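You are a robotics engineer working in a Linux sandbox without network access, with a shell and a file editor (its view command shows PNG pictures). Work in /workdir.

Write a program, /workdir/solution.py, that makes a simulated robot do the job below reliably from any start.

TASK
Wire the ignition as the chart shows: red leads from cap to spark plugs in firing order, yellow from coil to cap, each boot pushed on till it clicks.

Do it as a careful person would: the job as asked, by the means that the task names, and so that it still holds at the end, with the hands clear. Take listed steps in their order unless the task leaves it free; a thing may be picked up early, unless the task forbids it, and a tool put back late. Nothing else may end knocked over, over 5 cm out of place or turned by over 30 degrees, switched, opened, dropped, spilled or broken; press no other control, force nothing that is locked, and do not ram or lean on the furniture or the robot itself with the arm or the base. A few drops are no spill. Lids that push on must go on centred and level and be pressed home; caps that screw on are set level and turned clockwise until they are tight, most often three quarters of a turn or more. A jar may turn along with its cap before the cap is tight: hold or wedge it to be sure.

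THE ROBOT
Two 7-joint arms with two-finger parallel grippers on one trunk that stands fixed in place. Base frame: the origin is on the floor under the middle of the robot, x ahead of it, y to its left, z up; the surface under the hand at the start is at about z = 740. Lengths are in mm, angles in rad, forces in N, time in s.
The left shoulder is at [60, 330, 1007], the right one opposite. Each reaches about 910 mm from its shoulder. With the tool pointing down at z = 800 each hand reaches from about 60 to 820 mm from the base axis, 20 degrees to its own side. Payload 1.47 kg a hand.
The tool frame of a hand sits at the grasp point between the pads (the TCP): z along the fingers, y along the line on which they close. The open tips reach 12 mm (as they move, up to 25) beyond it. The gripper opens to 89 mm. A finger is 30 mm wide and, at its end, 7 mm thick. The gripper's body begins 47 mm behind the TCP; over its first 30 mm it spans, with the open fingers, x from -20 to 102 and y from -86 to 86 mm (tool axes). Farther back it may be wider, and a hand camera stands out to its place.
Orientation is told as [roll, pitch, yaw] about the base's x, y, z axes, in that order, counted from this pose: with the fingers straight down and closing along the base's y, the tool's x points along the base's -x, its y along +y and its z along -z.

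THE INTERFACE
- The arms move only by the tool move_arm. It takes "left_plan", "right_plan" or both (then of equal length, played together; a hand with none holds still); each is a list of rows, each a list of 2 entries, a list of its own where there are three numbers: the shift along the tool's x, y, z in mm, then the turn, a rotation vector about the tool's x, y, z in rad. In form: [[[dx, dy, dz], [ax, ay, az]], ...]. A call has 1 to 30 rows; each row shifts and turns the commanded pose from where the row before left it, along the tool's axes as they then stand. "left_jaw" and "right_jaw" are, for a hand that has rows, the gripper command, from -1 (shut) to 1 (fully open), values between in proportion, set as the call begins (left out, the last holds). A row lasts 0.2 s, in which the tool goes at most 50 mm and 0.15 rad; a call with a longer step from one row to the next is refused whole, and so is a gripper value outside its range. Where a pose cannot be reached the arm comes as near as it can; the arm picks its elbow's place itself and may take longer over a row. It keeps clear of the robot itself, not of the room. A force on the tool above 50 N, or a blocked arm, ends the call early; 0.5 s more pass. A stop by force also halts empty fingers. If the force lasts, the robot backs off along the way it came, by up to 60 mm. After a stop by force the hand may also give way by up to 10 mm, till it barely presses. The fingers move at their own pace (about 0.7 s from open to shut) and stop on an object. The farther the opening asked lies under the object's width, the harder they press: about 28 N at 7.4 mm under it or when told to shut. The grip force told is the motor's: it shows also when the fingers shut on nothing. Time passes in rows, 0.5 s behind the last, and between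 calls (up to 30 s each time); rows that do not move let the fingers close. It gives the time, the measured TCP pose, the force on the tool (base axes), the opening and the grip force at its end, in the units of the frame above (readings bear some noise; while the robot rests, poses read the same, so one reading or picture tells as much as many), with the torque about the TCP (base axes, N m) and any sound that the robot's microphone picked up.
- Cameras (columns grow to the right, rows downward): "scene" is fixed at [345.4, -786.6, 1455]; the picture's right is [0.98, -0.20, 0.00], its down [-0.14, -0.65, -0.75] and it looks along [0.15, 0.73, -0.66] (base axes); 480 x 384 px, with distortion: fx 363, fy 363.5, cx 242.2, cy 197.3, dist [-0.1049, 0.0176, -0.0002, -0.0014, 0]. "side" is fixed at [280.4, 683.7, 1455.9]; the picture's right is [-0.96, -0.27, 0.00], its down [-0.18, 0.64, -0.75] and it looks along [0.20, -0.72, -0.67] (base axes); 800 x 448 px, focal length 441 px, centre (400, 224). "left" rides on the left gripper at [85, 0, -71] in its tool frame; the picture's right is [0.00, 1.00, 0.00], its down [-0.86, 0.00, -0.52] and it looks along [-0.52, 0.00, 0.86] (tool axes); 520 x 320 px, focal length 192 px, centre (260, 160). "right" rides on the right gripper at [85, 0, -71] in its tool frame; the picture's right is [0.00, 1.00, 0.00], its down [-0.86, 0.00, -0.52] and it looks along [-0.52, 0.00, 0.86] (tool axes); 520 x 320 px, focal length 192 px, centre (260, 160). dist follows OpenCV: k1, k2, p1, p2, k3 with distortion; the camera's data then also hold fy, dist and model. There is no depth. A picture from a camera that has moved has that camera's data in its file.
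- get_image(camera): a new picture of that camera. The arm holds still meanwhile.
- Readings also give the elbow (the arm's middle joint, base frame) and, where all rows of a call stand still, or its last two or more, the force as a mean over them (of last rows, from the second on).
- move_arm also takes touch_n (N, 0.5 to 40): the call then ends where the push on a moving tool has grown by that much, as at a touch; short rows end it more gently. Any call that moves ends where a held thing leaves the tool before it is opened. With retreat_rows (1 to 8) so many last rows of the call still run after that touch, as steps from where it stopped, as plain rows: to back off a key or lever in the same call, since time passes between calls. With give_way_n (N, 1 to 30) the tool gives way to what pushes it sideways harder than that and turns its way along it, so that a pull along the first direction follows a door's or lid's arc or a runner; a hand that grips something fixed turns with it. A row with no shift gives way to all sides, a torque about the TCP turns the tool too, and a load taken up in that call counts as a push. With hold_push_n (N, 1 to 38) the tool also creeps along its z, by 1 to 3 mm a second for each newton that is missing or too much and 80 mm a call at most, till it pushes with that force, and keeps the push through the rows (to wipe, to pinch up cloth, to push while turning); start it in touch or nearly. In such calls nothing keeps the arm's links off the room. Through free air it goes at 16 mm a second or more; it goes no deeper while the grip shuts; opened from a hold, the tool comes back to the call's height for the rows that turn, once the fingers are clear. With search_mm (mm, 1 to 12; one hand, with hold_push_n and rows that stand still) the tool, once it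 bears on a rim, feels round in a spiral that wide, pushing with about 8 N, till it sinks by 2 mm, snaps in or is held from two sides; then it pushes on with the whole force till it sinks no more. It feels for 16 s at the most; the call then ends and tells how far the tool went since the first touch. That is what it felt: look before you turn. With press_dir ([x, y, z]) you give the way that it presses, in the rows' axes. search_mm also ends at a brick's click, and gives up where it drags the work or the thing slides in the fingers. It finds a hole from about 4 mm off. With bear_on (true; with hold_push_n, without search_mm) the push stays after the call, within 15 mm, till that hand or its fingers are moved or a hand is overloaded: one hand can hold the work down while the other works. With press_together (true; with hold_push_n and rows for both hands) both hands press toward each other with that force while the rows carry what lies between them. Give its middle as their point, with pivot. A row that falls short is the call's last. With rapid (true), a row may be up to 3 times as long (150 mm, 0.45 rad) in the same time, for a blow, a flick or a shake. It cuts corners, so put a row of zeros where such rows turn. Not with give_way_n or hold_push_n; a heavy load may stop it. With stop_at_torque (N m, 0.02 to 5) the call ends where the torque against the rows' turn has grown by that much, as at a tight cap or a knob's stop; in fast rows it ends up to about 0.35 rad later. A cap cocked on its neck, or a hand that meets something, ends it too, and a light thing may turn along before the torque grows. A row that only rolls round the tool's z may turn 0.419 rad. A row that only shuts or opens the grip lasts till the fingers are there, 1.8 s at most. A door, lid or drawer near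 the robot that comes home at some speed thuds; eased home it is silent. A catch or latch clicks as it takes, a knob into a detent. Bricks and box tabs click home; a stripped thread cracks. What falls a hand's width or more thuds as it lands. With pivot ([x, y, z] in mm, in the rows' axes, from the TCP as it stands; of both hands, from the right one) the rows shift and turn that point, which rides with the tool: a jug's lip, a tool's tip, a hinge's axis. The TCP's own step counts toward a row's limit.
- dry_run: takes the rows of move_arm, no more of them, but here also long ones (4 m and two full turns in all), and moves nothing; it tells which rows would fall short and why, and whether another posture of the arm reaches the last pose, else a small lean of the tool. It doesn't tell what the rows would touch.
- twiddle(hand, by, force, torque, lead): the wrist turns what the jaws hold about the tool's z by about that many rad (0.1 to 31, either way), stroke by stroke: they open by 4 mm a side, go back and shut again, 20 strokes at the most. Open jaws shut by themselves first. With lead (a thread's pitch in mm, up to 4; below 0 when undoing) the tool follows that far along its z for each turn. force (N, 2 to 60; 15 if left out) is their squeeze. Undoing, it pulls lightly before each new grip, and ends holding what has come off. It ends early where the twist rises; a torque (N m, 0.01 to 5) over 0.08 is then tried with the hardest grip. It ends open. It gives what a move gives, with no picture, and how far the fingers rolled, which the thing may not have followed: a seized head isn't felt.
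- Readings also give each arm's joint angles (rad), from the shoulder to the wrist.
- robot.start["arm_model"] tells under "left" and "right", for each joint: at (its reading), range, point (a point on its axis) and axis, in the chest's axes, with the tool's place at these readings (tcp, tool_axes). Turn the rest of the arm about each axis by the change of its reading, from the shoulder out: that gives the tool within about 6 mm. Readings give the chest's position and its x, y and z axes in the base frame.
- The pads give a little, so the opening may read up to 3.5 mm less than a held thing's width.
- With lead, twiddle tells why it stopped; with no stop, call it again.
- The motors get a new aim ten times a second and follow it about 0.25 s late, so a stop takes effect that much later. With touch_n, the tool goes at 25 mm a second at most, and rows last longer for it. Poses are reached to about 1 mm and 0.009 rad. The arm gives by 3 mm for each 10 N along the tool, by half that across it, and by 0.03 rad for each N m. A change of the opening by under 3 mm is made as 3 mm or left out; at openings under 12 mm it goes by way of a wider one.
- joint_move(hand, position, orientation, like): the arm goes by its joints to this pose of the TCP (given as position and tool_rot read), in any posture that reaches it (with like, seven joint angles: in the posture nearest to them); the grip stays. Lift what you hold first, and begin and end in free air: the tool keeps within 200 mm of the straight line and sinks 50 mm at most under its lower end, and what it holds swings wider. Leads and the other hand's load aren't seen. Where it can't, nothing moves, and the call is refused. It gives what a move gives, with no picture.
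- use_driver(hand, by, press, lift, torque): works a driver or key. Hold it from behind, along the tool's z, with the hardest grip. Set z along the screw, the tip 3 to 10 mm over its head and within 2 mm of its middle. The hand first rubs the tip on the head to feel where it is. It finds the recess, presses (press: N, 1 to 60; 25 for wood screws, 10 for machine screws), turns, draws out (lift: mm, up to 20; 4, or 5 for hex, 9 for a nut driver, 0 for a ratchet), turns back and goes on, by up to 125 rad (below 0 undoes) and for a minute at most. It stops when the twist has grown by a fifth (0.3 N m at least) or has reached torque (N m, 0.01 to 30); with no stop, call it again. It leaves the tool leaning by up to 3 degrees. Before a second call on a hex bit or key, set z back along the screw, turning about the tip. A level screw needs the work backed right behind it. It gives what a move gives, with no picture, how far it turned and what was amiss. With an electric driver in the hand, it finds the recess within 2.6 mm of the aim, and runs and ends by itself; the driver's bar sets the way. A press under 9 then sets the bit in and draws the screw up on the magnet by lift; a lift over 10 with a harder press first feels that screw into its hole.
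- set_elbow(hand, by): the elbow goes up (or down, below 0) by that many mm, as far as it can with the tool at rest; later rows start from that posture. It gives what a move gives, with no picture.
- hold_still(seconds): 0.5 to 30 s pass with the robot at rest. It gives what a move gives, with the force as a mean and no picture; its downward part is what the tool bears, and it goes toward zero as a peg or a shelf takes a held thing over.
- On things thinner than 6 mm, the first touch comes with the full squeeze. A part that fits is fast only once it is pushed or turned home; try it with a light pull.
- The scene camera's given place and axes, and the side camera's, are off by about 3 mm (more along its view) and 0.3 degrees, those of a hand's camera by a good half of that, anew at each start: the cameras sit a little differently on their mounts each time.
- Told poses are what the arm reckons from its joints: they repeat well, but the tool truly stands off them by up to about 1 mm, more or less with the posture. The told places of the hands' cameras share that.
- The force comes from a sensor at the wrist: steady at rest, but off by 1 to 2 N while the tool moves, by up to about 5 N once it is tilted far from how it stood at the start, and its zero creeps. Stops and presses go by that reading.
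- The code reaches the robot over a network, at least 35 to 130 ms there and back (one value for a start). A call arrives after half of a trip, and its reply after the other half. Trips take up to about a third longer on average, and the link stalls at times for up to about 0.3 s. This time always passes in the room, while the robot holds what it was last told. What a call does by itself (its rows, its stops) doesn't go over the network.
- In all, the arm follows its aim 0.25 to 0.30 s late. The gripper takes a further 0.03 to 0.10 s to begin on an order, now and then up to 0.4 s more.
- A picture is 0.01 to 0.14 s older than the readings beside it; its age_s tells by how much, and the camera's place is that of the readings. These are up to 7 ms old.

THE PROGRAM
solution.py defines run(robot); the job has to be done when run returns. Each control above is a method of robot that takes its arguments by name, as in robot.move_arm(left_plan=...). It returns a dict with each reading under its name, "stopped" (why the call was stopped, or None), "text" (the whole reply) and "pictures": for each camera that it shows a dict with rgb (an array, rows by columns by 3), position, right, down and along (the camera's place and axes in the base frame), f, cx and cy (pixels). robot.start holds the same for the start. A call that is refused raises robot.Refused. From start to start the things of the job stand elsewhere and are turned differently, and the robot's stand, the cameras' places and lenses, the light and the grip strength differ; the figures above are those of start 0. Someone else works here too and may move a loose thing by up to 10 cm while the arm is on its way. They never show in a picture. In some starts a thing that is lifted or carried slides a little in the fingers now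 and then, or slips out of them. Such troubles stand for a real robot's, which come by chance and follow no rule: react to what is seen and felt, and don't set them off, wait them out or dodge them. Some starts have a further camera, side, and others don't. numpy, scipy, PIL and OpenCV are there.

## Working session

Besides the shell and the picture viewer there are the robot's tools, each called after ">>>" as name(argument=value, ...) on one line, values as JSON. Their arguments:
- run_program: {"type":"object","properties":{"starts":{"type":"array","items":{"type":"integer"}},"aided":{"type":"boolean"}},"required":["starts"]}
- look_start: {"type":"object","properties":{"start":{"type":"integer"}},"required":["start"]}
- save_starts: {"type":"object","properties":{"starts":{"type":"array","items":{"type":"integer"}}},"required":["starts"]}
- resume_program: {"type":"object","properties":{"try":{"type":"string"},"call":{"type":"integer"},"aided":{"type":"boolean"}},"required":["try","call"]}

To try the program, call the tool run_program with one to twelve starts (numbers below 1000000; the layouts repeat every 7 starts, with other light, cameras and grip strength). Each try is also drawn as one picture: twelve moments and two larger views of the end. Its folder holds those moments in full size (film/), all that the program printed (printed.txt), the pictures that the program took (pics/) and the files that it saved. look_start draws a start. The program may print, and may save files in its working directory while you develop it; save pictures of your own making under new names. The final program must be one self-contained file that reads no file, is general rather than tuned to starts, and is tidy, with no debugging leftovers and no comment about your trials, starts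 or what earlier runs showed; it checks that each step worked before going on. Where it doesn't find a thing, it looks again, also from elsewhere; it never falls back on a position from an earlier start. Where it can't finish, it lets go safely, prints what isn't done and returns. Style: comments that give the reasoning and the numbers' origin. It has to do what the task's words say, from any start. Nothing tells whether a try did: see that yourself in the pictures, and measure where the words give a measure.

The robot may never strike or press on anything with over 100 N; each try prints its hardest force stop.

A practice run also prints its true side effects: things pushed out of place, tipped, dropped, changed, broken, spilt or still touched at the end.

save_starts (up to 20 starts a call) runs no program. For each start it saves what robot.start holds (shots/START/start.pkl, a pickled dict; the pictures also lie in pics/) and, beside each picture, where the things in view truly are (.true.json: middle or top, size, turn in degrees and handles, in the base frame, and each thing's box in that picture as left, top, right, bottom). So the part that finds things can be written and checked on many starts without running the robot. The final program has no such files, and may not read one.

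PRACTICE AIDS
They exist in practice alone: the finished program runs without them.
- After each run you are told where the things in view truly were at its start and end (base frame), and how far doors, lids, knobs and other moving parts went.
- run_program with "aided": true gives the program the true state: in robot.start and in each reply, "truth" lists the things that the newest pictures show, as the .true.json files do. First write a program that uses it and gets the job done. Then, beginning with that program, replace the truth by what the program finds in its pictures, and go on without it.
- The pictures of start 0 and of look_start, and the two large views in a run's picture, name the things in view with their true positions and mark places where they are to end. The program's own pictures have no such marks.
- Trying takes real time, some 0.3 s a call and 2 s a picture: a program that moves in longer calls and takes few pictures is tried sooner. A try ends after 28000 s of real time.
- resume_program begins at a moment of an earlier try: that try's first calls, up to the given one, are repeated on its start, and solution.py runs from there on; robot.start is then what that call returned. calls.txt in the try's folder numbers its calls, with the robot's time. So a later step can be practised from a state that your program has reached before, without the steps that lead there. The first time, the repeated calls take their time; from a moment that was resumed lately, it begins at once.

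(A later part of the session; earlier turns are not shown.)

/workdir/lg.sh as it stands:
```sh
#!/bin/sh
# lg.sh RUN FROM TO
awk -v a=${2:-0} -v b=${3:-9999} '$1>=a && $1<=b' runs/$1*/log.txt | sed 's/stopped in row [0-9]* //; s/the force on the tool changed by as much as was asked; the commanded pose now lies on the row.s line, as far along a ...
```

>>> run_program(starts=[27,28,29,30,31,32,33])

```text
start 27: the program ran to its end; ended at 541 s after 369 calls; force stops 0; side effects: none; picture: runs/024_start27/film.png
truly, at the start (base frame, mm): red plug lead middle [347.0, 41.0, 745.0]; short boot middle [373.0, 300.0, 750.0], turned 174.0 degrees; long boot middle [321.0, -227.0, 749.0], turned -6.0 degrees; red plug lead middle [397.0, -94.0, 745.0]; short boot middle [395.0, 166.0, 750.0], turned -179.0 degrees; long boot middle [401.0, -363.0, 749.0], turned 1.0 degrees; red plug lead middle [422.0, 29.0, 745.0]; short boot middle [423.0, 289.0, 750.0], turned 180.0 degrees; long boot middle [422.0, -240.0, 749.0], turned 0.0 degrees; red plug lead middle [537.0, -144.0, 745.0]; short boot middle [552.0, 116.0, 750.0], turned 177.0 degrees; long boot middle [523.0, -412.0, 749.0], turned -3.0 degrees; yellow coil lead middle [598.0, 142.0, 745.0]; short boot middle [569.0, 325.0, 750.0], turned 9.0 degrees; short boot middle [626.0, -41.0, 750.0], turned -171.0 degrees
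truly, at the end (base frame, mm): red plug lead middle [434.0, -17.0, 795.0]; short boot middle [570.0, 41.0, 859.0], turned 57.0 degrees; long boot middle [559.0, -90.0, 802.0], turned -95.0 degrees; red plug lead middle [437.0, -95.0, 785.0]; short boot middle [570.0, -11.0, 837.0], turned -60.0 degrees; long boot middle [560.0, -202.0, 802.0], turned -90.0 degrees; red plug lead middle [436.0, -42.0, 774.0]; short boot middle [570.0, 60.0, 809.0], turned -62.0 degrees; long boot middle [559.0, -146.0, 802.0], turned -90.0 degrees; red plug lead middle [441.0, -126.0, 773.0]; short boot middle [570.0, 11.0, 788.0], turned -91.0 degrees; long boot middle [558.0, -258.0, 802.0], turned -88.0 degrees; yellow coil lead middle [466.0, 88.0, 806.0]; short boot middle [564.0, 155.0, 801.0], turned -74.0 degrees; short boot middle [558.0, 25.0, 824.0], turned -92.0 degrees

start 28: the program ran to its end; ended at 819 s after 546 calls; force stops 0; side effects: ig lead0 a on the floor; ig lead0 b on the floor; picture: runs/024_start28/film.png
truly, at the start (base frame, mm): red plug lead middle [321.0, 55.0, 745.0]; short boot middle [326.0, 315.0, 750.0], turned 179.0 degrees; long boot middle [315.0, -214.0, 749.0], turned -1.0 degrees; red plug lead middle [376.0, -128.0, 745.0]; short boot middle [380.0, 132.0, 750.0], turned 179.0 degrees; long boot middle [372.0, -397.0, 749.0], turned -1.0 degrees; red plug lead middle [530.0, 45.0, 745.0]; short boot middle [528.0, 305.0, 750.0], turned 179.0 degrees; long boot middle [529.0, -225.0, 749.0], turned 0.0 degrees; red plug lead middle [489.0, -101.0, 745.0]; short boot middle [549.0, 151.0, 750.0], turned -29.0 degrees; long boot middle [432.0, -364.0, 749.0], turned 168.0 degrees; yellow coil lead middle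 [579.0, 119.0, 745.0]; short boot middle [613.0, 301.0, 750.0], turned -9.0 degrees; short boot middle [546.0, -63.0, 750.0], turned 167.0 degrees
truly, at the end (base frame, mm): red plug lead middle [209.0, -375.0, 6.0]; short boot middle [337.0, -585.0, 10.0], turned 11.0 degrees; long boot middle [-14.0, -247.0, 9.0], turned -107.0 degrees; red plug lead middle [436.0, -94.0, 784.0]; short boot middle [569.0, -10.0, 836.0], turned -25.0 degrees; long boot middle [559.0, -202.0, 802.0], turned -91.0 degrees; red plug lead middle [443.0, -123.0, 767.0]; short boot middle [570.0, 11.0, 788.0], turned 84.0 degrees; long boot middle [559.0, -258.0, 802.0], turned 97.0 degrees; red plug lead middle [436.0, -33.0, 773.0]; short boot middle [570.0, 60.0, 809.0], turned -77.0 degrees; long boot middle [560.0, -146.0, 802.0], turned -92.0 degrees; yellow coil lead middle [447.0, 336.0, 745.0]; short boot middle [346.0, 491.0, 749.0], turned 32.0 degrees; short boot middle [547.0, 180.0, 749.0], turned -147.0 degrees
Trying again: stopped in row 5 (right hand): the held thing left the tool; the commanded pose is now the measured one
Trying again: the lead for the plug 2 cannot be gripped
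Trying again: the lead for the plug 2 cannot be gripped
Trying again: the lead for the plug 2 cannot be gripped
Trying again: the boot is no longer where it was
Trying again: a finger landed on something
Trying again: stopped in row 8 (right hand): the held thing left the tool; the commanded pose is now the measured one
Trying again: the lead for the cap tower for plug 1 is not to be seen
Trying again: the lead for the cap tower for plug 1 is not to be seen
Trying again: the lead for the cap tower for plug 1 is not to be seen
Trying again: the lead for the cap tower for plug 1 is not to be seen
Trying again: the lead for the cap tower for plug 1 is not to be seen
Trying again: the lead for the cap tower for plug 1 is not to be seen
Trying again: the lead for the cap tower for plug 1 is not to be seen
Giving up: the lead for the cap tower for plug 1 is not to be seen
Not done: no boot on the cap tower for plug 1
Not done: no boot on the plug 1
Not done: no boot on the coil
Not done: no boot on the cap's middle tower

start 29: the program ran to its end; ended at 978 s after 618 calls; force stops 3, the hardest at 63 N; side effects: none; picture: runs/024_start29/film.png
truly, at the start (base frame, mm): red plug lead middle [321.0, 43.0, 745.0]; short boot middle [320.0, 303.0, 750.0], turned 180.0 degrees; long boot middle [322.0, -226.0, 749.0], turned 0.0 degrees; red plug lead middle [388.0, -134.0, 745.0]; short boot middle [379.0, 126.0, 750.0], turned -178.0 degrees; long boot middle [397.0, -403.0, 749.0], turned 2.0 degrees; red plug lead middle [547.0, 92.0, 745.0]; short boot middle [527.0, 352.0, 750.0], turned -178.0 degrees; long boot middle [560.0, -176.0, 749.0], turned -3.0 degrees; red plug lead middle [542.0, 34.0, 747.0]; short boot middle [629.0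, 278.0, 750.0], turned 157.0 degrees; long boot middle [486.0, -229.0, 749.0], turned -8.0 degrees; yellow coil lead middle [522.0, 15.0, 748.0]; short boot middle [502.0, 199.0, 750.0], turned -174.0 degrees; short boot middle [539.0, -169.0, 750.0], turned -1.0 degrees
truly, at the end (base frame, mm): red plug lead middle [434.0, -16.0, 796.0]; short boot middle [570.0, 40.0, 859.0], turned 75.0 degrees; long boot middle [560.0, -90.0, 801.0], turned -94.0 degrees; red plug lead middle [443.0, -144.0, 772.0]; short boot middle [568.0, 9.0, 788.0], turned 91.0 degrees; long boot middle [552.0, -258.0, 802.0], turned 92.0 degrees; red plug lead middle [435.0, -41.0, 774.0]; short boot middle [570.0, 60.0, 809.0], turned -77.0 degrees; long boot middle [558.0, -146.0, 802.0], turned -92.0 degrees; red plug lead middle [436.0, -93.0, 785.0]; short boot middle [570.0, -11.0, 838.0], turned -9.0 degrees; long boot middle [558.0, -202.0, 802.0], turned -91.0 degrees; yellow coil lead middle [466.0, 89.0, 808.0]; short boot middle [564.0, 155.0, 802.0], turned -83.0 degrees; short boot middle [558.0, 25.0, 824.0], turned -93.0 degrees
Trying again: stopped in row 15 (right hand): the force on the tool passed its limit at 63 N (the readings are from after the stop); the commanded pose is now the measured one
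Trying again: stopped in row 8 (right hand): the force on the tool passed its limit at 61 N (the readings are from after the stop); the commanded pose is now the measured one

start 30: the program ran to its end; ended at 617 s after 425 calls; force stops 0; side effects: none; picture: runs/024_start30/film.png
truly, at the start (base frame, mm): red plug lead middle [330.0, 72.0, 745.0]; short boot middle [339.0, 332.0, 750.0], turned 178.0 degrees; long boot middle [321.0, -197.0, 749.0], turned -2.0 degrees; red plug lead middle [364.0, -95.0, 745.0]; short boot middle [364.0, 165.0, 750.0], turned 180.0 degrees; long boot middle [364.0, -364.0, 749.0], turned 0.0 degrees; red plug lead middle [413.0, 31.0, 745.0]; short boot middle [386.0, 289.0, 750.0], turned -174.0 degrees; long boot middle [441.0, -237.0, 749.0], turned 6.0 degrees; red plug lead middle [537.0, -104.0, 747.0]; short boot middle [451.0, 139.0, 750.0], turned -141.0 degrees; long boot middle [557.0, -368.0, 749.0], turned -5.0 degrees; yellow coil lead middle [531.0, 82.0, 745.0]; short boot middle [575.0, 262.0, 750.0], turned 168.0 degrees; short boot middle [473.0, -93.0, 750.0], turned -21.0 degrees
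truly, at the end (base frame, mm): red plug lead middle [433.0, -15.0, 796.0]; short boot middle [570.0, 40.0, 859.0], turned 86.0 degrees; long boot middle [559.0, -90.0, 801.0], turned -97.0 degrees; red plug lead middle [437.0, -92.0, 786.0]; short boot middle [570.0, -10.0, 838.0], turned 76.0 degrees; long boot middle [559.0, -202.0, 802.0], turned -94.0 degrees; red plug lead middle [436.0, -40.0, 773.0]; short boot middle [570.0, 60.0, 809.0], turned 72.0 degrees; long boot middle [559.0, -146.0, 802.0], turned -94.0 degrees; red plug lead middle [443.0, -116.0, 768.0]; short boot middle [570.0, 11.0, 788.0], turned 87.0 degrees; long boot middle [560.0, -258.0, 802.0], turned 97.0 degrees; yellow coil lead middle [465.0, 89.0, 807.0]; short boot middle [563.0, 155.0, 802.0], turned -88.0 degrees; short boot middle [558.0, 26.0, 823.0], turned -96.0 degrees

start 31: the program ran to its end; ended at 638 s after 432 calls; force stops 0; side effects: none; picture: runs/024_start31/film.png
truly, at the start (base frame, mm): red plug lead middle [319.0, 9.0, 745.0]; short boot middle [317.0, 269.0, 750.0], turned -180.0 degrees; long boot middle [321.0, -260.0, 749.0], turned 1.0 degrees; red plug lead middle [375.0, -91.0, 745.0]; short boot middle [384.0, 169.0, 750.0], turned 178.0 degrees; long boot middle [367.0, -360.0, 749.0], turned -2.0 degrees; red plug lead middle [562.0, -98.0, 745.0]; short boot middle [571.0, 162.0, 750.0], turned 178.0 degrees; long boot middle [552.0, -367.0, 749.0], turned -4.0 degrees; red plug lead middle [461.0, -13.0, 745.0]; short boot middle [463.0, 247.0, 750.0], turned 180.0 degrees; long boot middle [461.0, -282.0, 749.0], turned 0.0 degrees; yellow coil lead middle [529.0, -76.0, 745.0]; short boot middle [516.0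, 109.0, 750.0], turned 7.0 degrees; short boot middle [537.0, -261.0, 750.0], turned 5.0 degrees
truly, at the end (base frame, mm): red plug lead middle [433.0, -17.0, 796.0]; short boot middle [570.0, 41.0, 859.0], turned -89.0 degrees; long boot middle [558.0, -90.0, 802.0], turned -89.0 degrees; red plug lead middle [436.0, -95.0, 785.0]; short boot middle [569.0, -11.0, 838.0], turned 90.0 degrees; long boot middle [558.0, -202.0, 802.0], turned -93.0 degrees; red plug lead middle [442.0, -121.0, 773.0]; short boot middle [570.0, 11.0, 789.0], turned -88.0 degrees; long boot middle [559.0, -258.0, 802.0], turned -86.0 degrees; red plug lead middle [436.0, -33.0, 774.0]; short boot middle [570.0, 60.0, 809.0], turned 74.0 degrees; long boot middle [559.0, -146.0, 802.0], turned -93.0 degrees; yellow coil lead middle [465.0, 88.0, 806.0]; short boot middle [564.0, 155.0, 801.0], turned -75.0 degrees; short boot middle [558.0, 25.0, 823.0], turned -93.0 degrees
Trying again: stopped in row 1 (right hand): the held thing left the tool; the commanded pose is now the measured one

start 32: the program ran to its end; ended at 425 s after 269 calls; force stops 0; side effects: none; picture: runs/024_start32/film.png
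truly, at the start (base frame, mm): red plug lead middle [341.0, 123.0, 745.0]; short boot middle [344.0, 383.0, 750.0], turned 179.0 degrees; long boot middle [337.0, -146.0, 749.0], turned -1.0 degrees; red plug lead middle [415.0, -154.0, 745.0]; short boot middle [405.0, 106.0, 750.0], turned -178.0 degrees; long boot middle [427.0, -422.0, 749.0], turned 2.0 degrees; red plug lead middle [462.0, 20.0, 747.0]; short boot middle [405.0, 273.0, 749.0], turned 7.0 degrees; long boot middle [556.0, -231.0, 750.0], turned -140.0 degrees; red plug lead middle [532.0, 45.0, 748.0]; short boot middle [575.0, 300.0, 750.0], turned 177.0 degrees; long boot middle [456.0, -213.0, 749.0], turned -20.0 degrees; yellow coil lead middle [536.0, 61.0, 745.0]; short boot middle [466.0, 231.0, 750.0], turned -154.0 degrees; short boot middle [580.0, -118.0, 750.0], turned 9.0 degrees
truly, at the end (base frame, mm): red plug lead middle [334.0, -148.0, 745.0]; short boot middle [336.0, 112.0, 750.0], turned 171.0 degrees; long boot middle [335.0, -417.0, 749.0], turned 1.0 degrees; red plug lead middle [384.0, -146.0, 745.0]; short boot middle [379.0, 114.0, 750.0], turned -178.0 degrees; long boot middle [382.0, -415.0, 749.0], turned -1.0 degrees; red plug lead middle [422.0, -138.0, 746.0]; short boot middle [424.0, 122.0, 750.0], turned -163.0 degrees; long boot middle [428.0, -407.0, 750.0], turned -8.0 degrees; red plug lead middle [446.0, -158.0, 757.0]; short boot middle [570.0, 11.0, 788.0], turned 79.0 degrees; long boot middle [461.0, -414.0, 749.0], turned 17.0 degrees; yellow coil lead middle [445.0, 340.0, 745.0]; short boot middle [344.0, 495.0, 750.0], turned 34.0 degrees; short boot middle [547.0, 185.0, 750.0], turned -157.0 degrees
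Trying again: the lead for the plug 4 cannot be gripped
Trying again: the lead for the plug 4 cannot be gripped
Trying again: the lead for the plug 4 cannot be gripped
Trying again: the boot did not come off the cap tower for plug 4
Trying again: the boot did not come off the cap tower for plug 4
Trying again: the boot on the cap tower for plug 4 is out of reach
Trying again: the boot on the cap tower for plug 4 is out of reach
Giving up: the boot on the cap tower for plug 4 is out of reach
Not done: no boot on the plug 4
Not done: no boot on the cap tower for plug 2
Not done: no boot on the plug 2
Not done: no boot on the cap tower for plug 3
Not done: no boot on the plug 3
Not done: no boot on the cap tower for plug 1
Not done: no boot on the plug 1
Not done: no boot on the coil
Not done: no boot on the cap's middle tower

start 33: the program ran to its end; ended at 612 s after 418 calls; force stops 0; side effects: none; picture: runs/024_start33/film.png
truly, at the start (base frame, mm): red plug lead middle [323.0, -75.0, 745.0]; short boot middle [320.0, 185.0, 750.0], turned -180.0 degrees; long boot middle [327.0, -344.0, 749.0], turned 1.0 degrees; red plug lead middle [367.0, -98.0, 745.0]; short boot middle [372.0, 162.0, 750.0], turned 179.0 degrees; long boot middle [363.0, -367.0, 749.0], turned -1.0 degrees; red plug lead middle [428.0, -84.0, 745.0]; short boot middle [416.0, 175.0, 750.0], turned -175.0 degrees; long boot middle [434.0, -353.0, 749.0], turned 1.0 degrees; red plug lead middle [541.0, -117.0, 745.0]; short boot middle [449.0, 125.0, 749.0], turned -153.0 degrees; long boot middle [595.0, -379.0, 749.0], turned 6.0 degrees; yellow coil lead middle [551.0, 119.0, 745.0]; short boot middle [498.0, 296.0, 750.0], turned -161.0 degrees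; short boot middle [595.0, -60.0, 750.0], turned 13.0 degrees
truly, at the end (base frame, mm): red plug lead middle [433.0, -16.0, 797.0]; short boot middle [570.0, 40.0, 859.0], turned -94.0 degrees; long boot middle [558.0, -90.0, 802.0], turned -90.0 degrees; red plug lead middle [435.0, -94.0, 786.0]; short boot middle [570.0, -11.0, 837.0], turned -64.0 degrees; long boot middle [558.0, -202.0, 802.0], turned -92.0 degrees; red plug lead middle [435.0, -41.0, 776.0]; short boot middle [570.0, 60.0, 810.0], turned -91.0 degrees; long boot middle [558.0, -146.0, 802.0], turned -92.0 degrees; red plug lead middle [442.0, -117.0, 769.0]; short boot middle [570.0, 11.0, 788.0], turned 86.0 degrees; long boot middle [559.0, -258.0, 802.0], turned -170.0 degrees; yellow coil lead middle [465.0, 87.0, 806.0]; short boot middle [563.0, 155.0, 802.0], turned -79.0 degrees; short boot middle [558.0, 25.0, 823.0], turned -101.0 degrees
Trying again: a finger landed on something
Trying again: a finger landed on something
Trying again: a finger landed on something
```

```bash
cd /workdir && ./lg.sh 024_start28 0 9999 250 | grep -v joint_move | awk '$1>250'
```

```text
 256 plug [('right', 'plug 4', ([ 468., -413.,  749.]), -72)]
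 263    ahead [((43.3), (42.625), 17.5)]
 266    later 43.875 17.8
 272    sunk [31.   1.3 -0.6  0.1 -0.2  0.2] [1.9, 3.0, -1.8]
 276       stop None snap
 277    push [39.3  0.2  0.2  0.6 -0.3  0.1] [1.9, 4.4, -2.7] True
 283 SURVEY 12 r-0 L(332,-416,-90) S(325,110,91) | r-2 L(374,-418,-91) S(379,108,90) | r-1 L(420,-418,-88) S(440,109,88) | y-2 S(528,164,-63) S(353,490,119)
 289 plug [('left', 'cap tower for plug 2', ([440., 109., 750.]), 88)]
 296    ahead [((37.9), (38.375), 13.3)]
 300    later 38.375 13.3
 305    sunk [14.7  0.4 -2.2 -0.3 -0.2 -0.1] [1.4, -0.9, -1.7]
 309       stop None snap
 309    push [19.7 -0.7  0.5  0.2  0.3  0.4] [1.4, 0.2, -5.1] True
 316 SURVEY 13 r-2 S(324,110,93) L(332,-416,-90) | r-5 S(379,108,91) L(374,-418,-89) | r8 L(415,-354,-76) | y-4 S(528,164,-63) S(353,490,118)
 322 plug [('right', 'plug 2', ([ 415., -354.,  749.]), -76)]
 329    ahead [((42.2), (42.375), 17.5)]
 330       stop (right hand): the held thing left the tool; the commanded pose is now the measured one thud
 330 Trying again: (right hand): the held thing left the tool; the commanded pose is now the measured one
 336 SURVEY 14 r-2 S(325,110,90) L(332,-416,-90) | r-6 S(380,109,93) L(375,-418,-89) | r10 L(388,-351,-86) | y-3 S(353,491,119) S(529,165,-64)
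 341 drag  left yellow short [529. 165.] by Grip short [526. 169.] -64 55.0 [541. 192. 770. -58.  55.   0.]
 354 SURVEY 15 r-2 S(325,110,92) L(332,-416,-88) | r-6 S(380,108,90) L(374,-418,-89) | r4 L(388,-351,-86) | y5 S(551,178,-56) S(353,492,120)
 354 Trying again: the lead for the plug 2 cannot be gripped
 357 SURVEY 16 r0 L(333,-416,-90) S(325,111,92) | r-6 L(375,-418,-90) S(380,109,90) | r10 L(388,-350,-85) | y-4 S(552,179,-56) S(352,492,120)
 357 Trying again: the lead for the plug 2 cannot be gripped
 360 SURVEY 17 r-1 S(324,110,92) L(332,-416,-88) | r-5 L(374,-418,-89) S(380,109,89) | r11 L(387,-351,-86) | y-3 S(551,178,-56) S(352,491,119)
 360 Trying again: the lead for the plug 2 cannot be gripped
 363 SURVEY 18 r-3 L(333,-416,-92) S(325,110,89) | r-6 L(375,-418,-89) S(380,109,91) | r5 L(388,-350,-86) | y-3 S(551,178,-56) S(352,492,120)
 378       stop None pop
 406 SURVEY 19 r15 S(400,475,48) | r-2 S(326,114,82) L(332,-413,-89) | r-2 L(372,-422,-87) S(381,103,84) | y-4 S(550,179,-56) S(349,491,119)
 411 drag  left red short [400. 475.] by Grip short [403. 478.] 48 0.0 [335. 478. 768.  90.   0.   0.]
 425 SURVEY 20 r16 L(462,114,-13) | r1 S(326,113,83) L(332,-412,-87) | r1 S(382,103,84) L(371,-422,-88) | y-3 S(344,491,128) S(548,178,-56)
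 432 drag  right red long [462. 114.] by Grip long [466. 114.] -13 0.0 [ 333. -419.  768.  -90.    0.    0.]
 452 SURVEY 21 r3 S(308,96,98) | r-1 L(331,-427,-100) S(325,110,91) | r5 S(349,37,85) L(377,-486,-88) | y-5 S(548,178,-55) S(348,489,119)
 458 drag  right red short [325. 110.] by Grip long [ 331. -427.] 80 55.0 [ 376. -439.  770.   90.   55.    0.]
 458 Trying again: the boot is no longer where it was
 462 SURVEY 22 r3 S(309,96,94) | r-7 S(325,110,90) L(326,-422,-91) | r-3 L(378,-486,-87) S(350,36,86) | y-5 S(549,178,-56) S(348,491,121)
 466 drag  right red short [325. 110.] by Grip long [ 326. -422.] 89 55.0 [ 378. -434.  770.   90.   55.    0.]
 481 SURVEY 23 r4 S(309,83,98) | r5 L(379,-435,-85) S(323,97,92) | r4 S(351,39,91) | y-5 S(347,491,119) S(548,179,-56)
 486 drag  left red short [351.  39.] by Grip short [351.  43.] 91 0.0 [426. 128. 768.  90.   0.   0.]
 491 Trying again: a finger landed on something
 497 SURVEY 24 r-7 S(310,83,99) L(389,-436,-76) | r1 L(412,-416,-69) S(325,98,92) | r2 S(348,38,92) L(377,-486,-86) | y-4 S(549,178,-55) S(348,491,120)
 502 drag  right red short [348.  38.] by Grip long [ 377. -486.] 94 55.0 [ 424. -498.  770.   90.   55.    0.]
 517 SURVEY 25 r3 L(433,-428,-72) | r2 S(330,98,94) L(441,-412,-68) | r1 L(423,-485,-82) S(348,35,92) | y-5 S(549,178,-56) S(348,490,119)
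 522 drag  left red short [330.  98.] by Grip short [330. 102.] 94 0.0 [380. 128. 768.  90.   0.   0.]
 536 SURVEY 26 r1 L(431,-429,-71) | r2 S(381,125,88) L(435,-393,-68) | r-7 S(349,35,96) L(423,-485,-82) | y-4 S(549,178,-56) S(348,490,119)
 541 drag  right red long [ 423. -485.] by Grip long [ 423. -489.] -82 0.0 [ 424. -489.  768.  -90.    0.    0.]
 555 SURVEY 27 r3 L(437,-428,-73) | r-6 S(387,125,83) L(441,-391,-70) | r-6 S(348,34,97) L(421,-485,-86) | y-4 S(549,178,-56) S(348,490,119)
 560 drag  left red short [348.  34.] by Grip short [348.  38.] 97 0.0 [426. 128. 768.  90.   0.   0.]
 574 SURVEY 28 r1 L(429,-429,-73) | r-6 S(381,129,88) L(434,-391,-73) | r2 L(396,-394,-82) S(422,127,81) | y-4 S(549,178,-56) S(348,490,119)
 581 drag  right red long [ 434. -391.] by Grip None [ 414. -328.] 109 0.0 [ 378. -353.  766.   90.    0.    0.]
 587       stop None thud, thud
 594 SURVEY 29 r3 L(338,-395,-98) S(378,130,92) | r3 L(366,-418,-92) S(353,106,97) | y-3 S(548,178,-55) S(348,490,119)
 599 drag  right red long [ 338. -395.] by Grip None [ 345. -332.] 87 0.0 [ 333. -352.  766.   90.    0.    0.]
 612 SURVEY 30 r4 L(328,-415,-94) S(388,108,89) | r-4 S(352,107,98) L(366,-418,-92) | y-4 S(548,178,-55) S(348,491,119)
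 617 drag  left red short [388. 108.] by Grip short [388. 112.] 89 0.0 [334. 129. 768.  90.   0.   0.]
 631 SURVEY 31 r6 S(328,125,98) L(323,-400,-93) | r-3 S(349,106,98) L(367,-418,-92) | y-4 S(348,490,120) S(548,178,-56)
 637 drag  left red short [349. 106.] by Grip None [357.  53.] -83 0.0 [380.  70. 766. -90.   0.   0.]
 651 SURVEY 32 r-2 L(323,-400,-93) S(327,126,95) | r5 L(369,-402,-88) S(383,124,88) | y-5 S(348,490,119) S(548,179,-55)
 656 plug [('left', 'cap tower for plug 2', ([383., 124., 750.]), 88)]
 663    ahead [((37.9), (36.875), 12.9)]
 666    later 37.625 12.9
 672    sunk [12.8 -0.1  0.4 -0.2  0.4  0.1] [2.0, -0.3, 0.1]
 675       stop None snap
 676    push [20.1 -0.1 -0.2 -0.1 -0.1 -0.3] [2.2, 0.0, -0.3] True
 681 SURVEY 33 r-1 L(323,-400,-94) S(327,125,96) | y-3 S(548,179,-56) S(348,490,120) | r17 L(355,-349,-88)
 688 drag  right red long [ 355. -349.] by Grip long [ 355. -353.] -88 0.0 [ 476. -385.  768.  -68.    0.    0.]
 695       stop (right hand): the held thing left the tool; the commanded pose is now the measured one None
 695 Trying again: (right hand): the held thing left the tool; the commanded pose is now the measured one
 700 SURVEY 34 r-2 S(328,126,94) L(324,-399,-94) | y-5 S(549,178,-56) S(348,490,120) | r13 L(409,-360,-77)
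 706 plug [('right', 'plug 2', ([ 409., -360.,  749.]), -77)]
 712    ahead [((42.6), (42.375), 17.8)]
 715    later 43.625 17.8
 721    sunk [30.2  1.5  0.6  0.4 -0.1  0.2] [2.5, 3.1, -0.7]
 725       stop None snap
 726    push [37.4  1.  -0.2  0.1  0.1  0.5] [3.0, 5.1, -1.8] True
 732 SURVEY 35 r-1 S(327,126,93) L(323,-400,-94) | y-3 S(548,178,-56) S(348,490,121)
 739 plug [('left', 'cap tower for plug 3', ([327., 126., 750.]), 93)]
 745    ahead [((36.7), (35.875), 13.3)]
 749    later 36.125 13.3
 754    sunk [14.5  0.   0.6 -0.1  0.1 -0.1] [0.3, -0.3, 0.0]
 758       stop None snap
 759    push [20.  -0.1 -1.8 -0.1 -0.1 -0.1] [-0.7, 0.6, 1.0] True
 764 SURVEY 36 r13 L(319,-402,-98) | y-4 S(548,178,-56) S(348,491,119)
 771 plug [('right', 'plug 3', ([ 319., -402.,  749.]), -98)]
 778    ahead [((42.2), (41.875), 17.8)]
 782    later 43.125 17.8
 788    sunk [29.9  0.8 -0.9  0.4  0.  -0.2] [2.7, 2.3, -2.1]
 792       stop None snap
 793    push [36.6  0.7 -0.3 -0.2  0.6  0.2] [1.9, 3.7, -1.8] True
 799 SURVEY 37 y-4 S(348,490,120) S(549,178,-56)
 799 Trying again: the lead for the cap tower for plug 1 is not to be seen
 802 SURVEY 38 y-4 S(348,491,117) S(549,179,-53)
 802 Trying again: the lead for the cap tower for plug 1 is not to be seen
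 805 SURVEY 39 y-3 S(548,178,-56) S(348,490,119)
 805 Trying again: the lead for the cap tower for plug 1 is not to be seen
 808 SURVEY 40 y-3 S(348,491,120) S(549,178,-56)
 808 Trying again: the lead for the cap tower for plug 1 is not to be seen
 810 SURVEY 41 y-2 S(548,179,-56) S(348,490,119)
 810 Trying again: the lead for the cap tower for plug 1 is not to be seen
 813 SURVEY 42 y-4 S(549,179,-55) S(348,491,118)
 813 Trying again: the lead for the cap tower for plug 1 is not to be seen
 816 SURVEY 43 y-3 S(348,489,118) S(548,178,-56)
 816 Trying again: the lead for the cap tower for plug 1 is not to be seen
 816 Giving up: the lead for the cap tower for plug 1 is not to be seen
 818 Not done: no boot on the cap tower for plug 1
 818 Not done: no boot on the plug 1
 818 Not done: no boot on the coil
 818 Not done: no boot on the cap's middle tower
```

```bash
cd /workdir && ./lg.sh 024_start32 0 9999 250 | grep -v joint_move | awk '$1>200'
```

```text
 207 SURVEY 11 r-7 S(337,113,90) L(333,-416,-88) | r-7 S(381,113,92) L(380,-415,-90) | r1 S(429,287,88) L(434,-242,-88) | r-7 S(595,298,79) L(460,-213,-108) | y-6 S(468,230,115) S(580,-120,-82)
 212 drag  right red short [429. 287.] by Grip None [ 429. -117.] -91 0.0 [ 426. -282.  766.  -90.    0.    0.]
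 227 SURVEY 12 r-7 S(338,113,90) L(333,-416,-89) | r-7 S(381,114,93) L(380,-416,-90) | r1 S(430,122,88) L(428,-408,-88) | r-7 L(460,-213,-108) S(595,298,80) | y-6 S(468,230,115) S(579,-119,-79)
 232 drag  left red short [595. 298.] by Grip short [596. 302.] 80 0.0 [470. 302. 768.  90.   0.   0.]
 246 SURVEY 13 r-7 S(337,112,90) L(333,-418,-89) | r-7 S(381,113,92) L(380,-417,-91) | r-7 S(430,121,86) L(429,-409,-88) | r1 S(474,298,94) L(467,-229,-97) | y-6 S(580,-120,-78) S(469,229,114)
 252 drag  right red long [ 467. -229.] by Grip long [ 467. -233.] -97 0.0 [ 472. -420.  768.  -90.    0.    0.]
 267 SURVEY 14 r-7 S(338,112,89) L(333,-418,-88) | r-7 S(381,113,94) L(381,-417,-91) | r-7 S(431,121,87) L(429,-409,-88) | r1 L(465,-420,-89) S(503,107,86) | y-6 S(584,-125,-73) S(470,227,108)
 272 drag  right red short [503. 107.] by Grip None [497. -32.] -92 0.0 [471. -32. 766. -90.   0.   0.]
 286 SURVEY 15 r-7 S(338,112,89) L(332,-417,-90) | r-7 S(381,113,93) L(380,-416,-90) | r-7 S(431,121,88) L(428,-408,-89) | r1 S(480,106,92) L(450,-423,-94) | y-7 S(471,227,110) S(583,-124,-74)
 291 drag  right red long [ 450. -423.] by Grip None [ 454. -362.] 89 0.0 [ 472. -362.  766.   90.    0.    0.]
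 305 SURVEY 16 r-7 S(336,113,89) L(333,-417,-89) | r-7 S(380,114,92) L(380,-416,-90) | r-7 S(429,122,86) L(429,-407,-87) | r-7 S(466,106,91) L(460,-422,-92) | y-7 S(583,-124,-77) S(470,227,109)
 310 drag  left yellow short [470. 227.] by Grip short [468. 231.] 109 0.0 [346. 492. 768. 123.   0.   0.]
 327 SURVEY 17 r-7 S(338,113,89) L(334,-416,-89) | r-7 S(381,113,93) L(380,-415,-90) | r-7 S(430,122,86) L(430,-408,-88) | r-7 S(468,107,93) L(460,-422,-93) | y2 S(503,153,-70) S(349,487,119)
 332 drag  left yellow short [503. 153.] by Grip short [502. 157.] -70 55.0 [540. 195. 770. -57.  55.   0.]
 345 SURVEY 18 r-7 S(338,112,89) L(333,-417,-90) | r-7 L(380,-416,-88) S(381,113,93) | r-7 S(430,122,87) L(429,-408,-88) | r-7 S(468,107,92) L(461,-423,-92) | y2 S(548,182,-56) S(347,491,122)
 352 plug [('left', 'cap tower for plug 4', ([468., 107., 750.]), 92)]
 358    ahead [((36.9), (37.125), 13.2)]
 362    later 39.125 13.2
 368    sunk [13.4 -1.2 -0.9 -0.2 -0.2 -0.2] [2.7, -2.4, -2.0]
 372       stop None snap
 373    push [18.3 -1.1  0.8  0.1  1.  -0.3] [1.3, -2.8, -2.2] True
 377 SURVEY 19 r-7 S(336,114,90) L(333,-416,-90) | r-7 S(380,114,91) L(380,-415,-90) | r-7 S(425,122,88) L(427,-408,-87) | r0 L(460,-415,-73) | y-7 S(547,183,-55) S(345,493,123)
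 377 Trying again: the lead for the plug 4 cannot be gripped
 381 SURVEY 20 r-7 S(338,113,88) L(333,-417,-90) | r-7 S(381,114,91) L(381,-417,-91) | r-7 S(426,122,90) L(427,-409,-87) | r0 L(460,-417,-73) | y-7 S(549,182,-54) S(347,493,122)
 381 Trying again: the lead for the plug 4 cannot be gripped
 384 SURVEY 21 r-7 S(337,112,89) L(332,-417,-88) | r-7 S(381,113,93) L(380,-417,-92) | r-7 S(426,121,89) L(427,-408,-86) | r1 L(459,-415,-73) | y-6 S(547,182,-58) S(348,490,123)
 384 Trying again: the lead for the plug 4 cannot be gripped
 387 SURVEY 22 r-7 S(337,113,90) L(333,-417,-89) | r-7 S(381,113,93) L(380,-416,-91) | r-7 S(426,122,92) L(427,-409,-87) | r1 L(460,-416,-73) | y-7 S(548,182,-58) S(347,493,122)
 400 Trying again: the boot did not come off the cap tower for plug 4
 403 SURVEY 23 r-7 S(337,113,91) L(333,-417,-90) | r-7 S(381,113,93) L(380,-415,-90) | r-7 S(426,122,89) L(426,-409,-86) | r1 L(459,-415,-72) | y-7 S(548,182,-56) S(347,491,122)
 415 Trying again: the boot did not come off the cap tower for plug 4
 417 SURVEY 24 r-7 S(338,113,92) L(334,-417,-90) | r-7 L(381,-416,-92) S(381,114,92) | r-7 S(426,122,90) L(428,-408,-86) | r0 L(460,-415,-72) | y-6 S(549,182,-56) S(347,493,119)
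 417 Trying again: the boot on the cap tower for plug 4 is out of reach
 421 SURVEY 25 r-7 S(338,112,90) L(333,-417,-88) | r-7 S(381,113,92) L(379,-416,-91) | r-7 S(426,122,89) L(427,-409,-86) | r0 L(459,-416,-74) | y-7 S(547,181,-57) S(347,491,120)
 421 Trying again: the boot on the cap tower for plug 4 is out of reach
 421 Giving up: the boot on the cap tower for plug 4 is out of reach
 424 Not done: no boot on the plug 4
 424 Not done: no boot on the cap tower for plug 2
 424 Not done: no boot on the plug 2
 424 Not done: no boot on the cap tower for plug 3
 424 Not done: no boot on the plug 3
 424 Not done: no boot on the cap tower for plug 1
 424 Not done: no boot on the plug 1
 424 Not done: no boot on the coil
 424 Not done: no boot on the cap's middle tower
```

```bash
cd /workdir && ./lg.sh 024_start29 0 9999 250 | grep -v joint_move | cut -c1-230
```

```text
  24 panel [560.1  24.8 740. ] -0.03 22.0 ((290.0), (-638.0), (540.0)) {'left': (-0.2809573361081957), 'right': (-0.8428720083246349)}
  28 SURVEY 1 r6 L(321,-226,-89) S(320,304,90) | r6 S(378,127,93) L(395,-403,-88) | y4 S(501,200,97) S(538,-170,-86) | r4 S(527,352,90) L(558,-176,-94) | r5 L(485,-228,-98) S(628,279,68)
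  34 drag  right red long [ 321. -226.] by Grip long [ 321. -230.] -89 0.0 [ 332. -419.  768.  -90.    0.    0.]
  49 SURVEY 2 r6 S(318,112,91) L(330,-417,-90) | r-3 S(378,126,91) L(395,-403,-88) | y-4 S(501,200,96) S(538,-170,-86) | r-4 L(558,-176,-93) S(526,353,90) | r-2 S(629,279,68) L(485,-229,-98)
  56 drag  left red short [318. 112.] by Grip short [318. 116.] 91 0.0 [332. 129. 768.  90.   0.   0.]
  69 SURVEY 3 r0 S(331,125,90) L(329,-404,-88) | r-1 S(378,127,92) L(395,-402,-88) | y-4 S(501,200,97) S(538,-170,-86) | r-4 L(558,-176,-94) S(526,353,90) | r-2 L(485,-229,-97) S(628,279,68)
  75 drag  right red long [ 395. -402.] by Grip long [ 395. -406.] -88 0.0 [ 378. -419.  768.  -90.    0.    0.]
  88 SURVEY 4 r-1 S(331,125,92) L(328,-405,-89) | r6 S(379,111,91) L(376,-418,-90) | y-4 S(501,199,96) S(538,-170,-85) | r-5 L(558,-176,-92) S(526,353,91) | r-4 S(629,280,68) L(485,-229,-98)
  94 drag  left yellow short [501. 199.] by Grip short [501. 203.] 96 0.0 [346. 493. 768. 123.   0.   0.]
 111 SURVEY 5 r-1 S(331,124,90) L(329,-405,-88) | r-1 S(380,111,89) L(376,-418,-91) | y6 S(501,153,-71) S(347,490,119) | r-4 L(559,-176,-91) S(526,353,91) | r-4 L(483,-217,-93) S(628,286,61)
 117 drag  left yellow short [501. 153.] by Grip short [499. 158.] -71 55.0 [539. 197. 770. -57.  55.   0.]
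 132 SURVEY 6 r-1 S(331,124,91) L(328,-405,-89) | r-3 S(379,112,91) L(376,-418,-90) | y3 S(545,182,-56) S(344,494,122) | r-4 S(524,350,86) L(559,-178,-90) | r-4 S(631,286,64) L(485,-218,-94)
 139 drag  left yellow short [545. 182.] by Hook None [513. 255.] 0 58.0 [466. 255. 766.  -0.  58.   0.]
 152 SURVEY 7 r2 S(332,124,91) L(329,-405,-90) | r1 S(380,113,92) L(375,-417,-90) | y-6 S(547,185,-54) S(351,501,120) | r-3 S(525,352,86) L(560,-178,-90) | r-3 S(628,287,65) L(482,-217,-93)
 156 drag  left yellow short [547. 185.] by Hook None [519. 243.] 0 58.0 [468. 243. 766.  -0.  58.   0.]
 170 SURVEY 8 r2 S(331,125,92) L(329,-405,-89) | r1 S(380,112,92) L(376,-417,-90) | y-6 S(548,184,-56) S(351,499,120) | r-3 L(560,-179,-88) S(524,351,90) | r-4 L(482,-217,-93) S(628,288,66)
 176 drag  left yellow short [548. 184.] by Hook None [522. 243.] 0 58.0 [467. 243. 766.  -0.  58.   0.]
 188 SURVEY 9 r2 S(331,125,92) L(329,-404,-89) | r2 S(380,112,92) L(376,-417,-91) | y-6 S(550,184,-59) S(352,498,119) | r-2 S(525,351,89) L(560,-178,-90) | r-1 L(481,-217,-93) S(628,288,68)
 195 drag  left red short [525. 351.] by Grip short [525. 355.] 89 0.0 [424. 355. 768.  90.   0.   0.]
 209 SURVEY 10 r1 S(332,124,90) L(329,-405,-90) | r1 S(380,112,91) L(376,-418,-91) | y4 S(486,160,-69) S(319,492,118) | r4 S(428,359,108) L(564,-152,-82) | r-3 S(623,287,61) L(479,-217,-94)
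 217 drag  right red long [ 564. -152.] by Hook None [561. -43.] 0 58.0 [526. -43. 766.  -0.  58.   0.]
 230 SURVEY 11 r2 S(331,124,91) L(328,-405,-89) | r2 S(379,111,91) L(375,-418,-91) | y-2 S(485,161,-66) S(319,492,117) | r1 S(426,360,109) L(550,-152,-82) | r-2 L(478,-217,-94) S(622,286,62)
 234 drag  right red long [ 550. -152.] by Hook None [556. -91.] 0 58.0 [517. -91. 766.  -0.  58.   0.]
 246 SURVEY 12 r6 L(328,-405,-90) S(331,124,90) | r6 S(379,112,91) L(375,-418,-92) | y-2 S(481,160,-70) S(320,492,117) | r12 L(523,-153,-88) S(412,357,114) | r3 L(478,-217,-94) S(622,286,62)
 254 drag  left red long [ 523. -153.] by Hook None [520. 116.] 0 58.0 [469. 116. 766.  -0.  58.   0.]
 267 SURVEY 13 r3 S(332,124,90) L(328,-405,-91) | r2 S(380,112,90) L(375,-418,-91) | y-2 S(464,161,-75) S(320,503,114) | r9 L(547,-143,-76) S(437,375,99) | r-1 S(611,286,61) L(472,-216,-88)
 275 drag  right red long [ 547. -143.] by Hook None [545. -82.] 0 58.0 [502. -82. 766.  -0.  58.   0.]
 289 SURVEY 14 r4 S(331,124,90) L(328,-405,-89) | r3 S(379,112,91) L(375,-418,-92) | y-3 S(458,160,-74) S(315,501,118) | r9 S(408,373,105) L(513,-145,-84) | r-2 L(471,-216,-88) S(611,287,58)
 298 drag  left yellow short [315. 501.] by Grip short [313. 504.] 118 0.0 [332. 516. 768. 123.   0.   0.]
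 312 SURVEY 15 r3 S(331,125,91) L(328,-405,-90) | r3 L(375,-418,-91) S(379,112,92) | y5 S(456,164,-73) S(334,515,111) | r-1 L(514,-145,-83) S(407,373,106) | r-2 L(472,-216,-89) S(611,287,58)
 318 drag  left red short [407. 373.] by Grip None [480. 122.] -71 0.0 [424. 122. 766. -90.   0.   0.]
 332 SURVEY 16 r5 L(328,-405,-89) S(331,125,92) | r4 S(379,112,92) L(375,-418,-91) | y4 S(455,164,-72) S(335,514,110) | r10 S(379,382,96) L(482,-140,-75) | r8 S(586,296,68) L(447,-213,-95)
 337 drag  left red short [379. 382.] by Grip None [391. 297.] -81 0.0 [424. 297. 766. -90.   0.   0.]
 351 SURVEY 17 r3 S(331,124,91) L(328,-405,-89) | r2 L(375,-417,-90) S(379,112,92) | y0 S(333,520,104) S(456,167,-69) | r6 L(490,-143,-73) S(429,381,82) | r-0 L(447,-213,-96) S(586,296,68)
 357 drag  left red short [429. 381.] by Grip short [430. 385.] 82 0.0 [424. 385. 768.  90.   0.   0.]
 371 SURVEY 18 r4 S(331,124,90) L(328,-405,-89) | r3 S(379,113,92) L(375,-418,-91) | y1 S(333,520,103) S(456,167,-68) | r-0 L(490,-142,-73) S(424,382,86) | r-0 L(447,-213,-96) S(586,297,68)
 377 drag  left red short [586. 297.] by Grip short [587. 300.] 68 0.0 [470. 301. 768.  90.   0.   0.]
 391 SURVEY 19 r5 S(332,124,91) L(328,-404,-90) | r4 L(375,-417,-90) S(379,112,90) | y0 S(334,520,105) S(457,166,-68) | r-1 L(490,-142,-73) S(424,382,86) | r8 L(448,-230,-96) S(472,299,93)
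 398 drag  right red long [ 448. -230.] by Grip long [ 447. -234.] -96 0.0 [ 470. -419.  768.  -90.    0.    0.]
 413 SURVEY 20 r4 S(331,124,90) L(328,-405,-89) | r3 L(375,-418,-91) S(379,112,90) | y-0 S(456,166,-69) S(334,520,105) | r-2 L(490,-141,-74) S(425,381,86) | r7 L(463,-419,-91) S(473,111,90)
 421 drag  left yellow short [456. 166.] by Grip None [388. 352.] 119 0.0 [422. 374. 766. 123.   0.   0.]
 436 SURVEY 21 r4 S(332,125,91) L(328,-405,-89) | r2 S(380,112,90) L(375,-418,-91) | y7 S(366,540,105) S(491,189,-72) | r4 L(492,-139,-81) S(456,389,84) | r-2 S(473,112,91) L(463,-419,-92)
 442 plug [('left', 'cap tower for plug 4', ([380., 112., 750.]), 90)]
 449    ahead [((36.9), (36.625), 13.3)]
 453    later 35.875 13.3
 458    sunk [16.  -0.5  0.5  0.6  0.1  0.1] [4.4, -0.6, 0.5]
 462       stop None snap
 462    push [21.3  0.2 -0.5 -0.4 -0.2 -0.1] [5.1, -1.1, 0.3] True
 468 SURVEY 22 r1 S(332,125,91) L(328,-405,-89) | r14 L(368,-404,-88) | y-2 S(490,189,-72) S(365,540,108) | r-4 S(473,112,91) L(463,-418,-91) | r-4 L(492,-139,-82) S(455,389,86)
 476 plug [('right', 'plug 4', ([ 368., -404.,  749.]), -88)]
 483    ahead [((42.5), (41.875), 18.0)]
 486    later 41.125 18.0
 492    sunk [30.9  0.8 -0.1  0.2 -0.2  0.1] [1.3, 0.8, -0.4]
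 495       stop None snap
 496    push [36.   1.  -0.5  0.4  0.   0.1] [1.1, 1.8, -0.1] True
 502 SURVEY 23 r3 S(331,124,91) L(328,-405,-89) | y0 S(491,188,-74) S(364,539,106) | r-3 S(472,111,90) L(462,-419,-90) | r-2 L(492,-140,-82) S(455,388,84)
 510 drag  left yellow short [491. 188.] by Grip short [489. 193.] -74 55.0 [534. 205. 770. -57.  55.   0.]
 523 SURVEY 24 r1 S(331,124,90) L(328,-405,-89) | y5 S(542,190,-57) S(369,519,109) | r-5 L(462,-419,-91) S(471,111,91) | r-3 L(493,-140,-80) S(462,389,88)
 531 drag  left yellow short [369. 519.] by Grip short [367. 523.] 109 0.0 [339. 505. 768. 123.   0.   0.]
 545 SURVEY 25 r4 S(331,124,91) L(328,-405,-90) | y7 S(544,189,-57) S(343,501,119) | r-2 S(472,111,91) L(462,-419,-92) | r-4 L(492,-139,-81) S(462,389,86)
 551 drag  right red short [472. 111.] by Grip None [ 466. -166.] -96 0.0 [ 378. -166.  766.  -90.    0.    0.]
 567 SURVEY 26 r2 S(331,124,91) L(328,-405,-90) | y-3 S(544,189,-59) S(343,500,120) | r6 L(420,-414,-75) S(468,94,66) | r-2 L(482,-141,-82) S(456,389,89)
 574 drag  left red short [468.  94.] by Grip None [431.  19.] -120 0.0 [378.  39. 766. -90.   0.   0.]
 588 SURVEY 27 r7 S(332,125,91) L(329,-405,-90) | y-1 S(343,502,119) S(544,190,-57) | r12 S(374,123,94) L(415,-406,-85) | r4 L(483,-140,-82) S(457,390,90)
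 596 drag  right red long [ 415. -406.] by Grip long [ 415. -410.] -85 0.0 [ 378. -419.  768.  -90.    0.    0.]
 610 SURVEY 28 r5 S(331,124,91) L(328,-405,-90) | y-1 S(544,189,-58) S(343,502,121) | r9 S(378,110,93) L(375,-420,-92) | r3 L(483,-141,-82) S(456,389,87)
 616 drag  right red long [ 483. -141.] by Grip long [ 482. -136.] -82 55.0 [ 422. -399.  770.  -90.   55.    0.]
 626       stop (right hand): the force on the tool passed its limit at 63 N (the readings are from after the stop); the commanded pose is now the measured one None
 626 Trying again: (right hand): the force on the tool passed its limit at 63 N (the readings are from after the stop); the commanded pose is now the measured one
 634 SURVEY 29 r3 S(332,125,92) L(328,-404,-90) | y-1 S(546,180,-50) S(348,492,113) | r-1 L(375,-418,-90) S(377,111,93) | r8 S(465,217,82) L(456,-310,-82)
 638 drag  right red long [ 456. -310.] by Grip None [ 449. -233.] 95 0.0 [ 424. -336.  766.   90.    0.    0.]
 646       stop (right hand): the force on the tool passed its limit at 61 N (the readings are from after the stop); the commanded pose is now the measured one None
 646 Trying again: (right hand): the force on the tool passed its limit at 61 N (the readings are from after the stop); the commanded pose is now the measured one
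 655       stop (right hand): the force on the tool passed its limit at 58 N (the readings are from after the stop); the commanded pose is now the measured one None
 658       OFF right [ 340. -130. 1090.    0.   22.    0.] [-1.1  2.9 -3.8 -0.3  0.  -0.9] [1.11, -0.7, -0.21, 2.38, -0.48, 1.26, 1.04] [-0.6, -0.5, 0.2]
 658 SURVEY 30 r2 S(331,124,90) L(328,-405,-89) | y-2 S(348,492,112) S(545,179,-48) | r-1 S(377,110,92) L(374,-420,-91) | r8 S(458,156,87) L(448,-374,-88)
 663 drag  left red short [458. 156.] by Grip short [458. 160.] 87 0.0 [424. 160. 768.  90.   0.   0.]
 678 SURVEY 31 r2 S(331,125,90) L(328,-405,-90) | y-1 S(546,180,-47) S(348,493,112) | r-0 S(377,111,93) L(374,-419,-91) | r10 L(448,-373,-90) S(423,157,92)
 684 drag  right red long [ 448. -373.] by Grip long [ 448. -377.] -90 0.0 [ 424. -419.  768.  -90.    0.    0.]
 699 SURVEY 32 r2 S(331,124,92) L(329,-405,-90) | y-0 S(348,492,112) S(546,180,-47) | r-0 S(377,111,93) L(375,-419,-91) | r9 S(427,111,91) L(422,-418,-88)
 705 plug [('left', 'cap tower for plug 2', ([427., 111., 750.]), 91)]
 712    ahead [((36.3), (36.375), 13.3)]
 715    later 35.625 13.3
 721    sunk [15.9  0.5 -0.2 -0.2 -0.   0. ] [4.0, -0.1, 0.6]
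 724       stop None snap
 725    push [21.5  0.5 -0.3  0.1  0.   0. ] [5.1, 1.1, 1.0] True
 730 SURVEY 33 r4 S(331,125,90) L(328,-405,-89) | r-2 S(377,110,92) L(374,-419,-92) | r10 L(410,-363,-81) | y-0 S(546,180,-48) S(348,493,113)
 737 plug [('right', 'plug 2', ([ 410., -363.,  749.]), -81)]
 744    ahead [((42.7), (41.625), 18.0)]
 747    later 41.125 18.0
 753    sunk [31.2  0.9 -0.   0.4 -0.3  0.2] [0.5, 0.9, 0.3]
 756       stop None snap
 757    push [36.2  0.6 -0.4 -0.2  0.5  0.2] [1.5, 2.2, -2.1] True
 764 SURVEY 34 r4 S(331,125,91) L(328,-405,-90) | r-1 S(377,111,93) L(374,-419,-91) | y1 S(546,180,-49) S(348,493,113)
 771 plug [('left', 'cap tower for plug 3', ([377., 111., 750.]), 93)]
 778    ahead [((37.7), (36.625), 13.3)]
 781    later 35.875 13.3
 786    sunk [10.9 -0.3 -0.8  0.1  0.2  0.4] [2.3, -0.2, 0.7]
 790       stop None snap
 791    push [22.9  0.2 -0.1  0.2 -0.4  0.1] [1.2, -0.3, -1.9] True
 796 SURVEY 35 r1 S(331,124,89) L(328,-405,-90) | r13 L(372,-412,-84) | y-0 S(347,493,112) S(546,179,-46)
 803 plug [('right', 'plug 3', ([ 372., -412.,  749.]), -84)]
 810    ahead [((41.9), (41.375), 18.0)]
 813    later 40.375 18.0
 819    sunk [31.1  0.9 -0.8  0.1 -0.1 -0.3] [1.2, 1.3, 0.0]
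 822       stop None snap
 824    push [35.5 -0.  -0.3  0.4  0.4  0.2] [3.6, 3.9, -2.9] True
 829 SURVEY 36 r3 S(331,124,92) L(328,-405,-90) | y1 S(347,492,112) S(546,179,-48)
 837 plug [('left', 'cap tower for plug 1', ([331., 124., 750.]), 92)]
 844    ahead [((36.7), (36.375), 13.3)]
 847    later 35.375 13.3
 851    sunk [10.6  0.6  0.2 -0.1 -0.2 -0.2] [2.6, -0.4, 0.0]
 855       stop None snap
 856    push [22.2  0.1 -0.6  0.1  0.  -0.1] [-0.2, 1.3, 2.0] True
 862 SURVEY 37 y-1 S(546,180,-48) S(348,493,113) | r19 L(319,-354,-100)
 867 plug [('right', 'plug 1', ([ 319., -354.,  749.]), -100)]
 874    ahead [((42.7), (42.125), 18.0)]
 878    later 41.125 18.0
 884    sunk [30.7  0.6 -0.8  0.2  0.   0.1] [1.6, 1.1, -0.9]
 888       stop None snap
 889    push [38.8  0.8 -0.5 -0.3 -0.1  0.3] [1.2, 2.5, -2.2] True
 895 SURVEY 38 y-3 S(545,180,-47) S(348,492,113)
 900 drag  left yellow short [545. 180.] by Grip short [542. 184.] -47 55.0 [341.  98. 770. -97.  55.   0.]
 916 SURVEY 39 y16 S(339,83,-94) S(355,455,90)
 924 plug [('left', 'coil', ([355., 455., 750.]), 90), ('right', "cap's middle tower", ([339.,  83., 750.]), -94)]
 938    ahead [((41.1), (44.875), 13.3), ((41.0), (43.375), 13.3)]
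 942    later 43.875 13.3
 947    sunk [15.6  0.7 -0.5 -0.3  0.1  0. ] [2.8, 2.0, 0.0]
 950       stop None snap
 951    push [20.9  0.6 -0.4 -0.2  0.3  0. ] [5.1, 1.6, -2.8] True
 959    later 42.625 13.3
 964    sunk [11.7  0.4  0.3  0.2 -0.1 -0. ] [2.6, 1.2, -1.3]
 968       stop None snap
 969    push [18.9  0.6 -0.1  0.1 -0.1  0.4] [1.6, 1.3, -0.5] True
 974 SURVEY 40 
```

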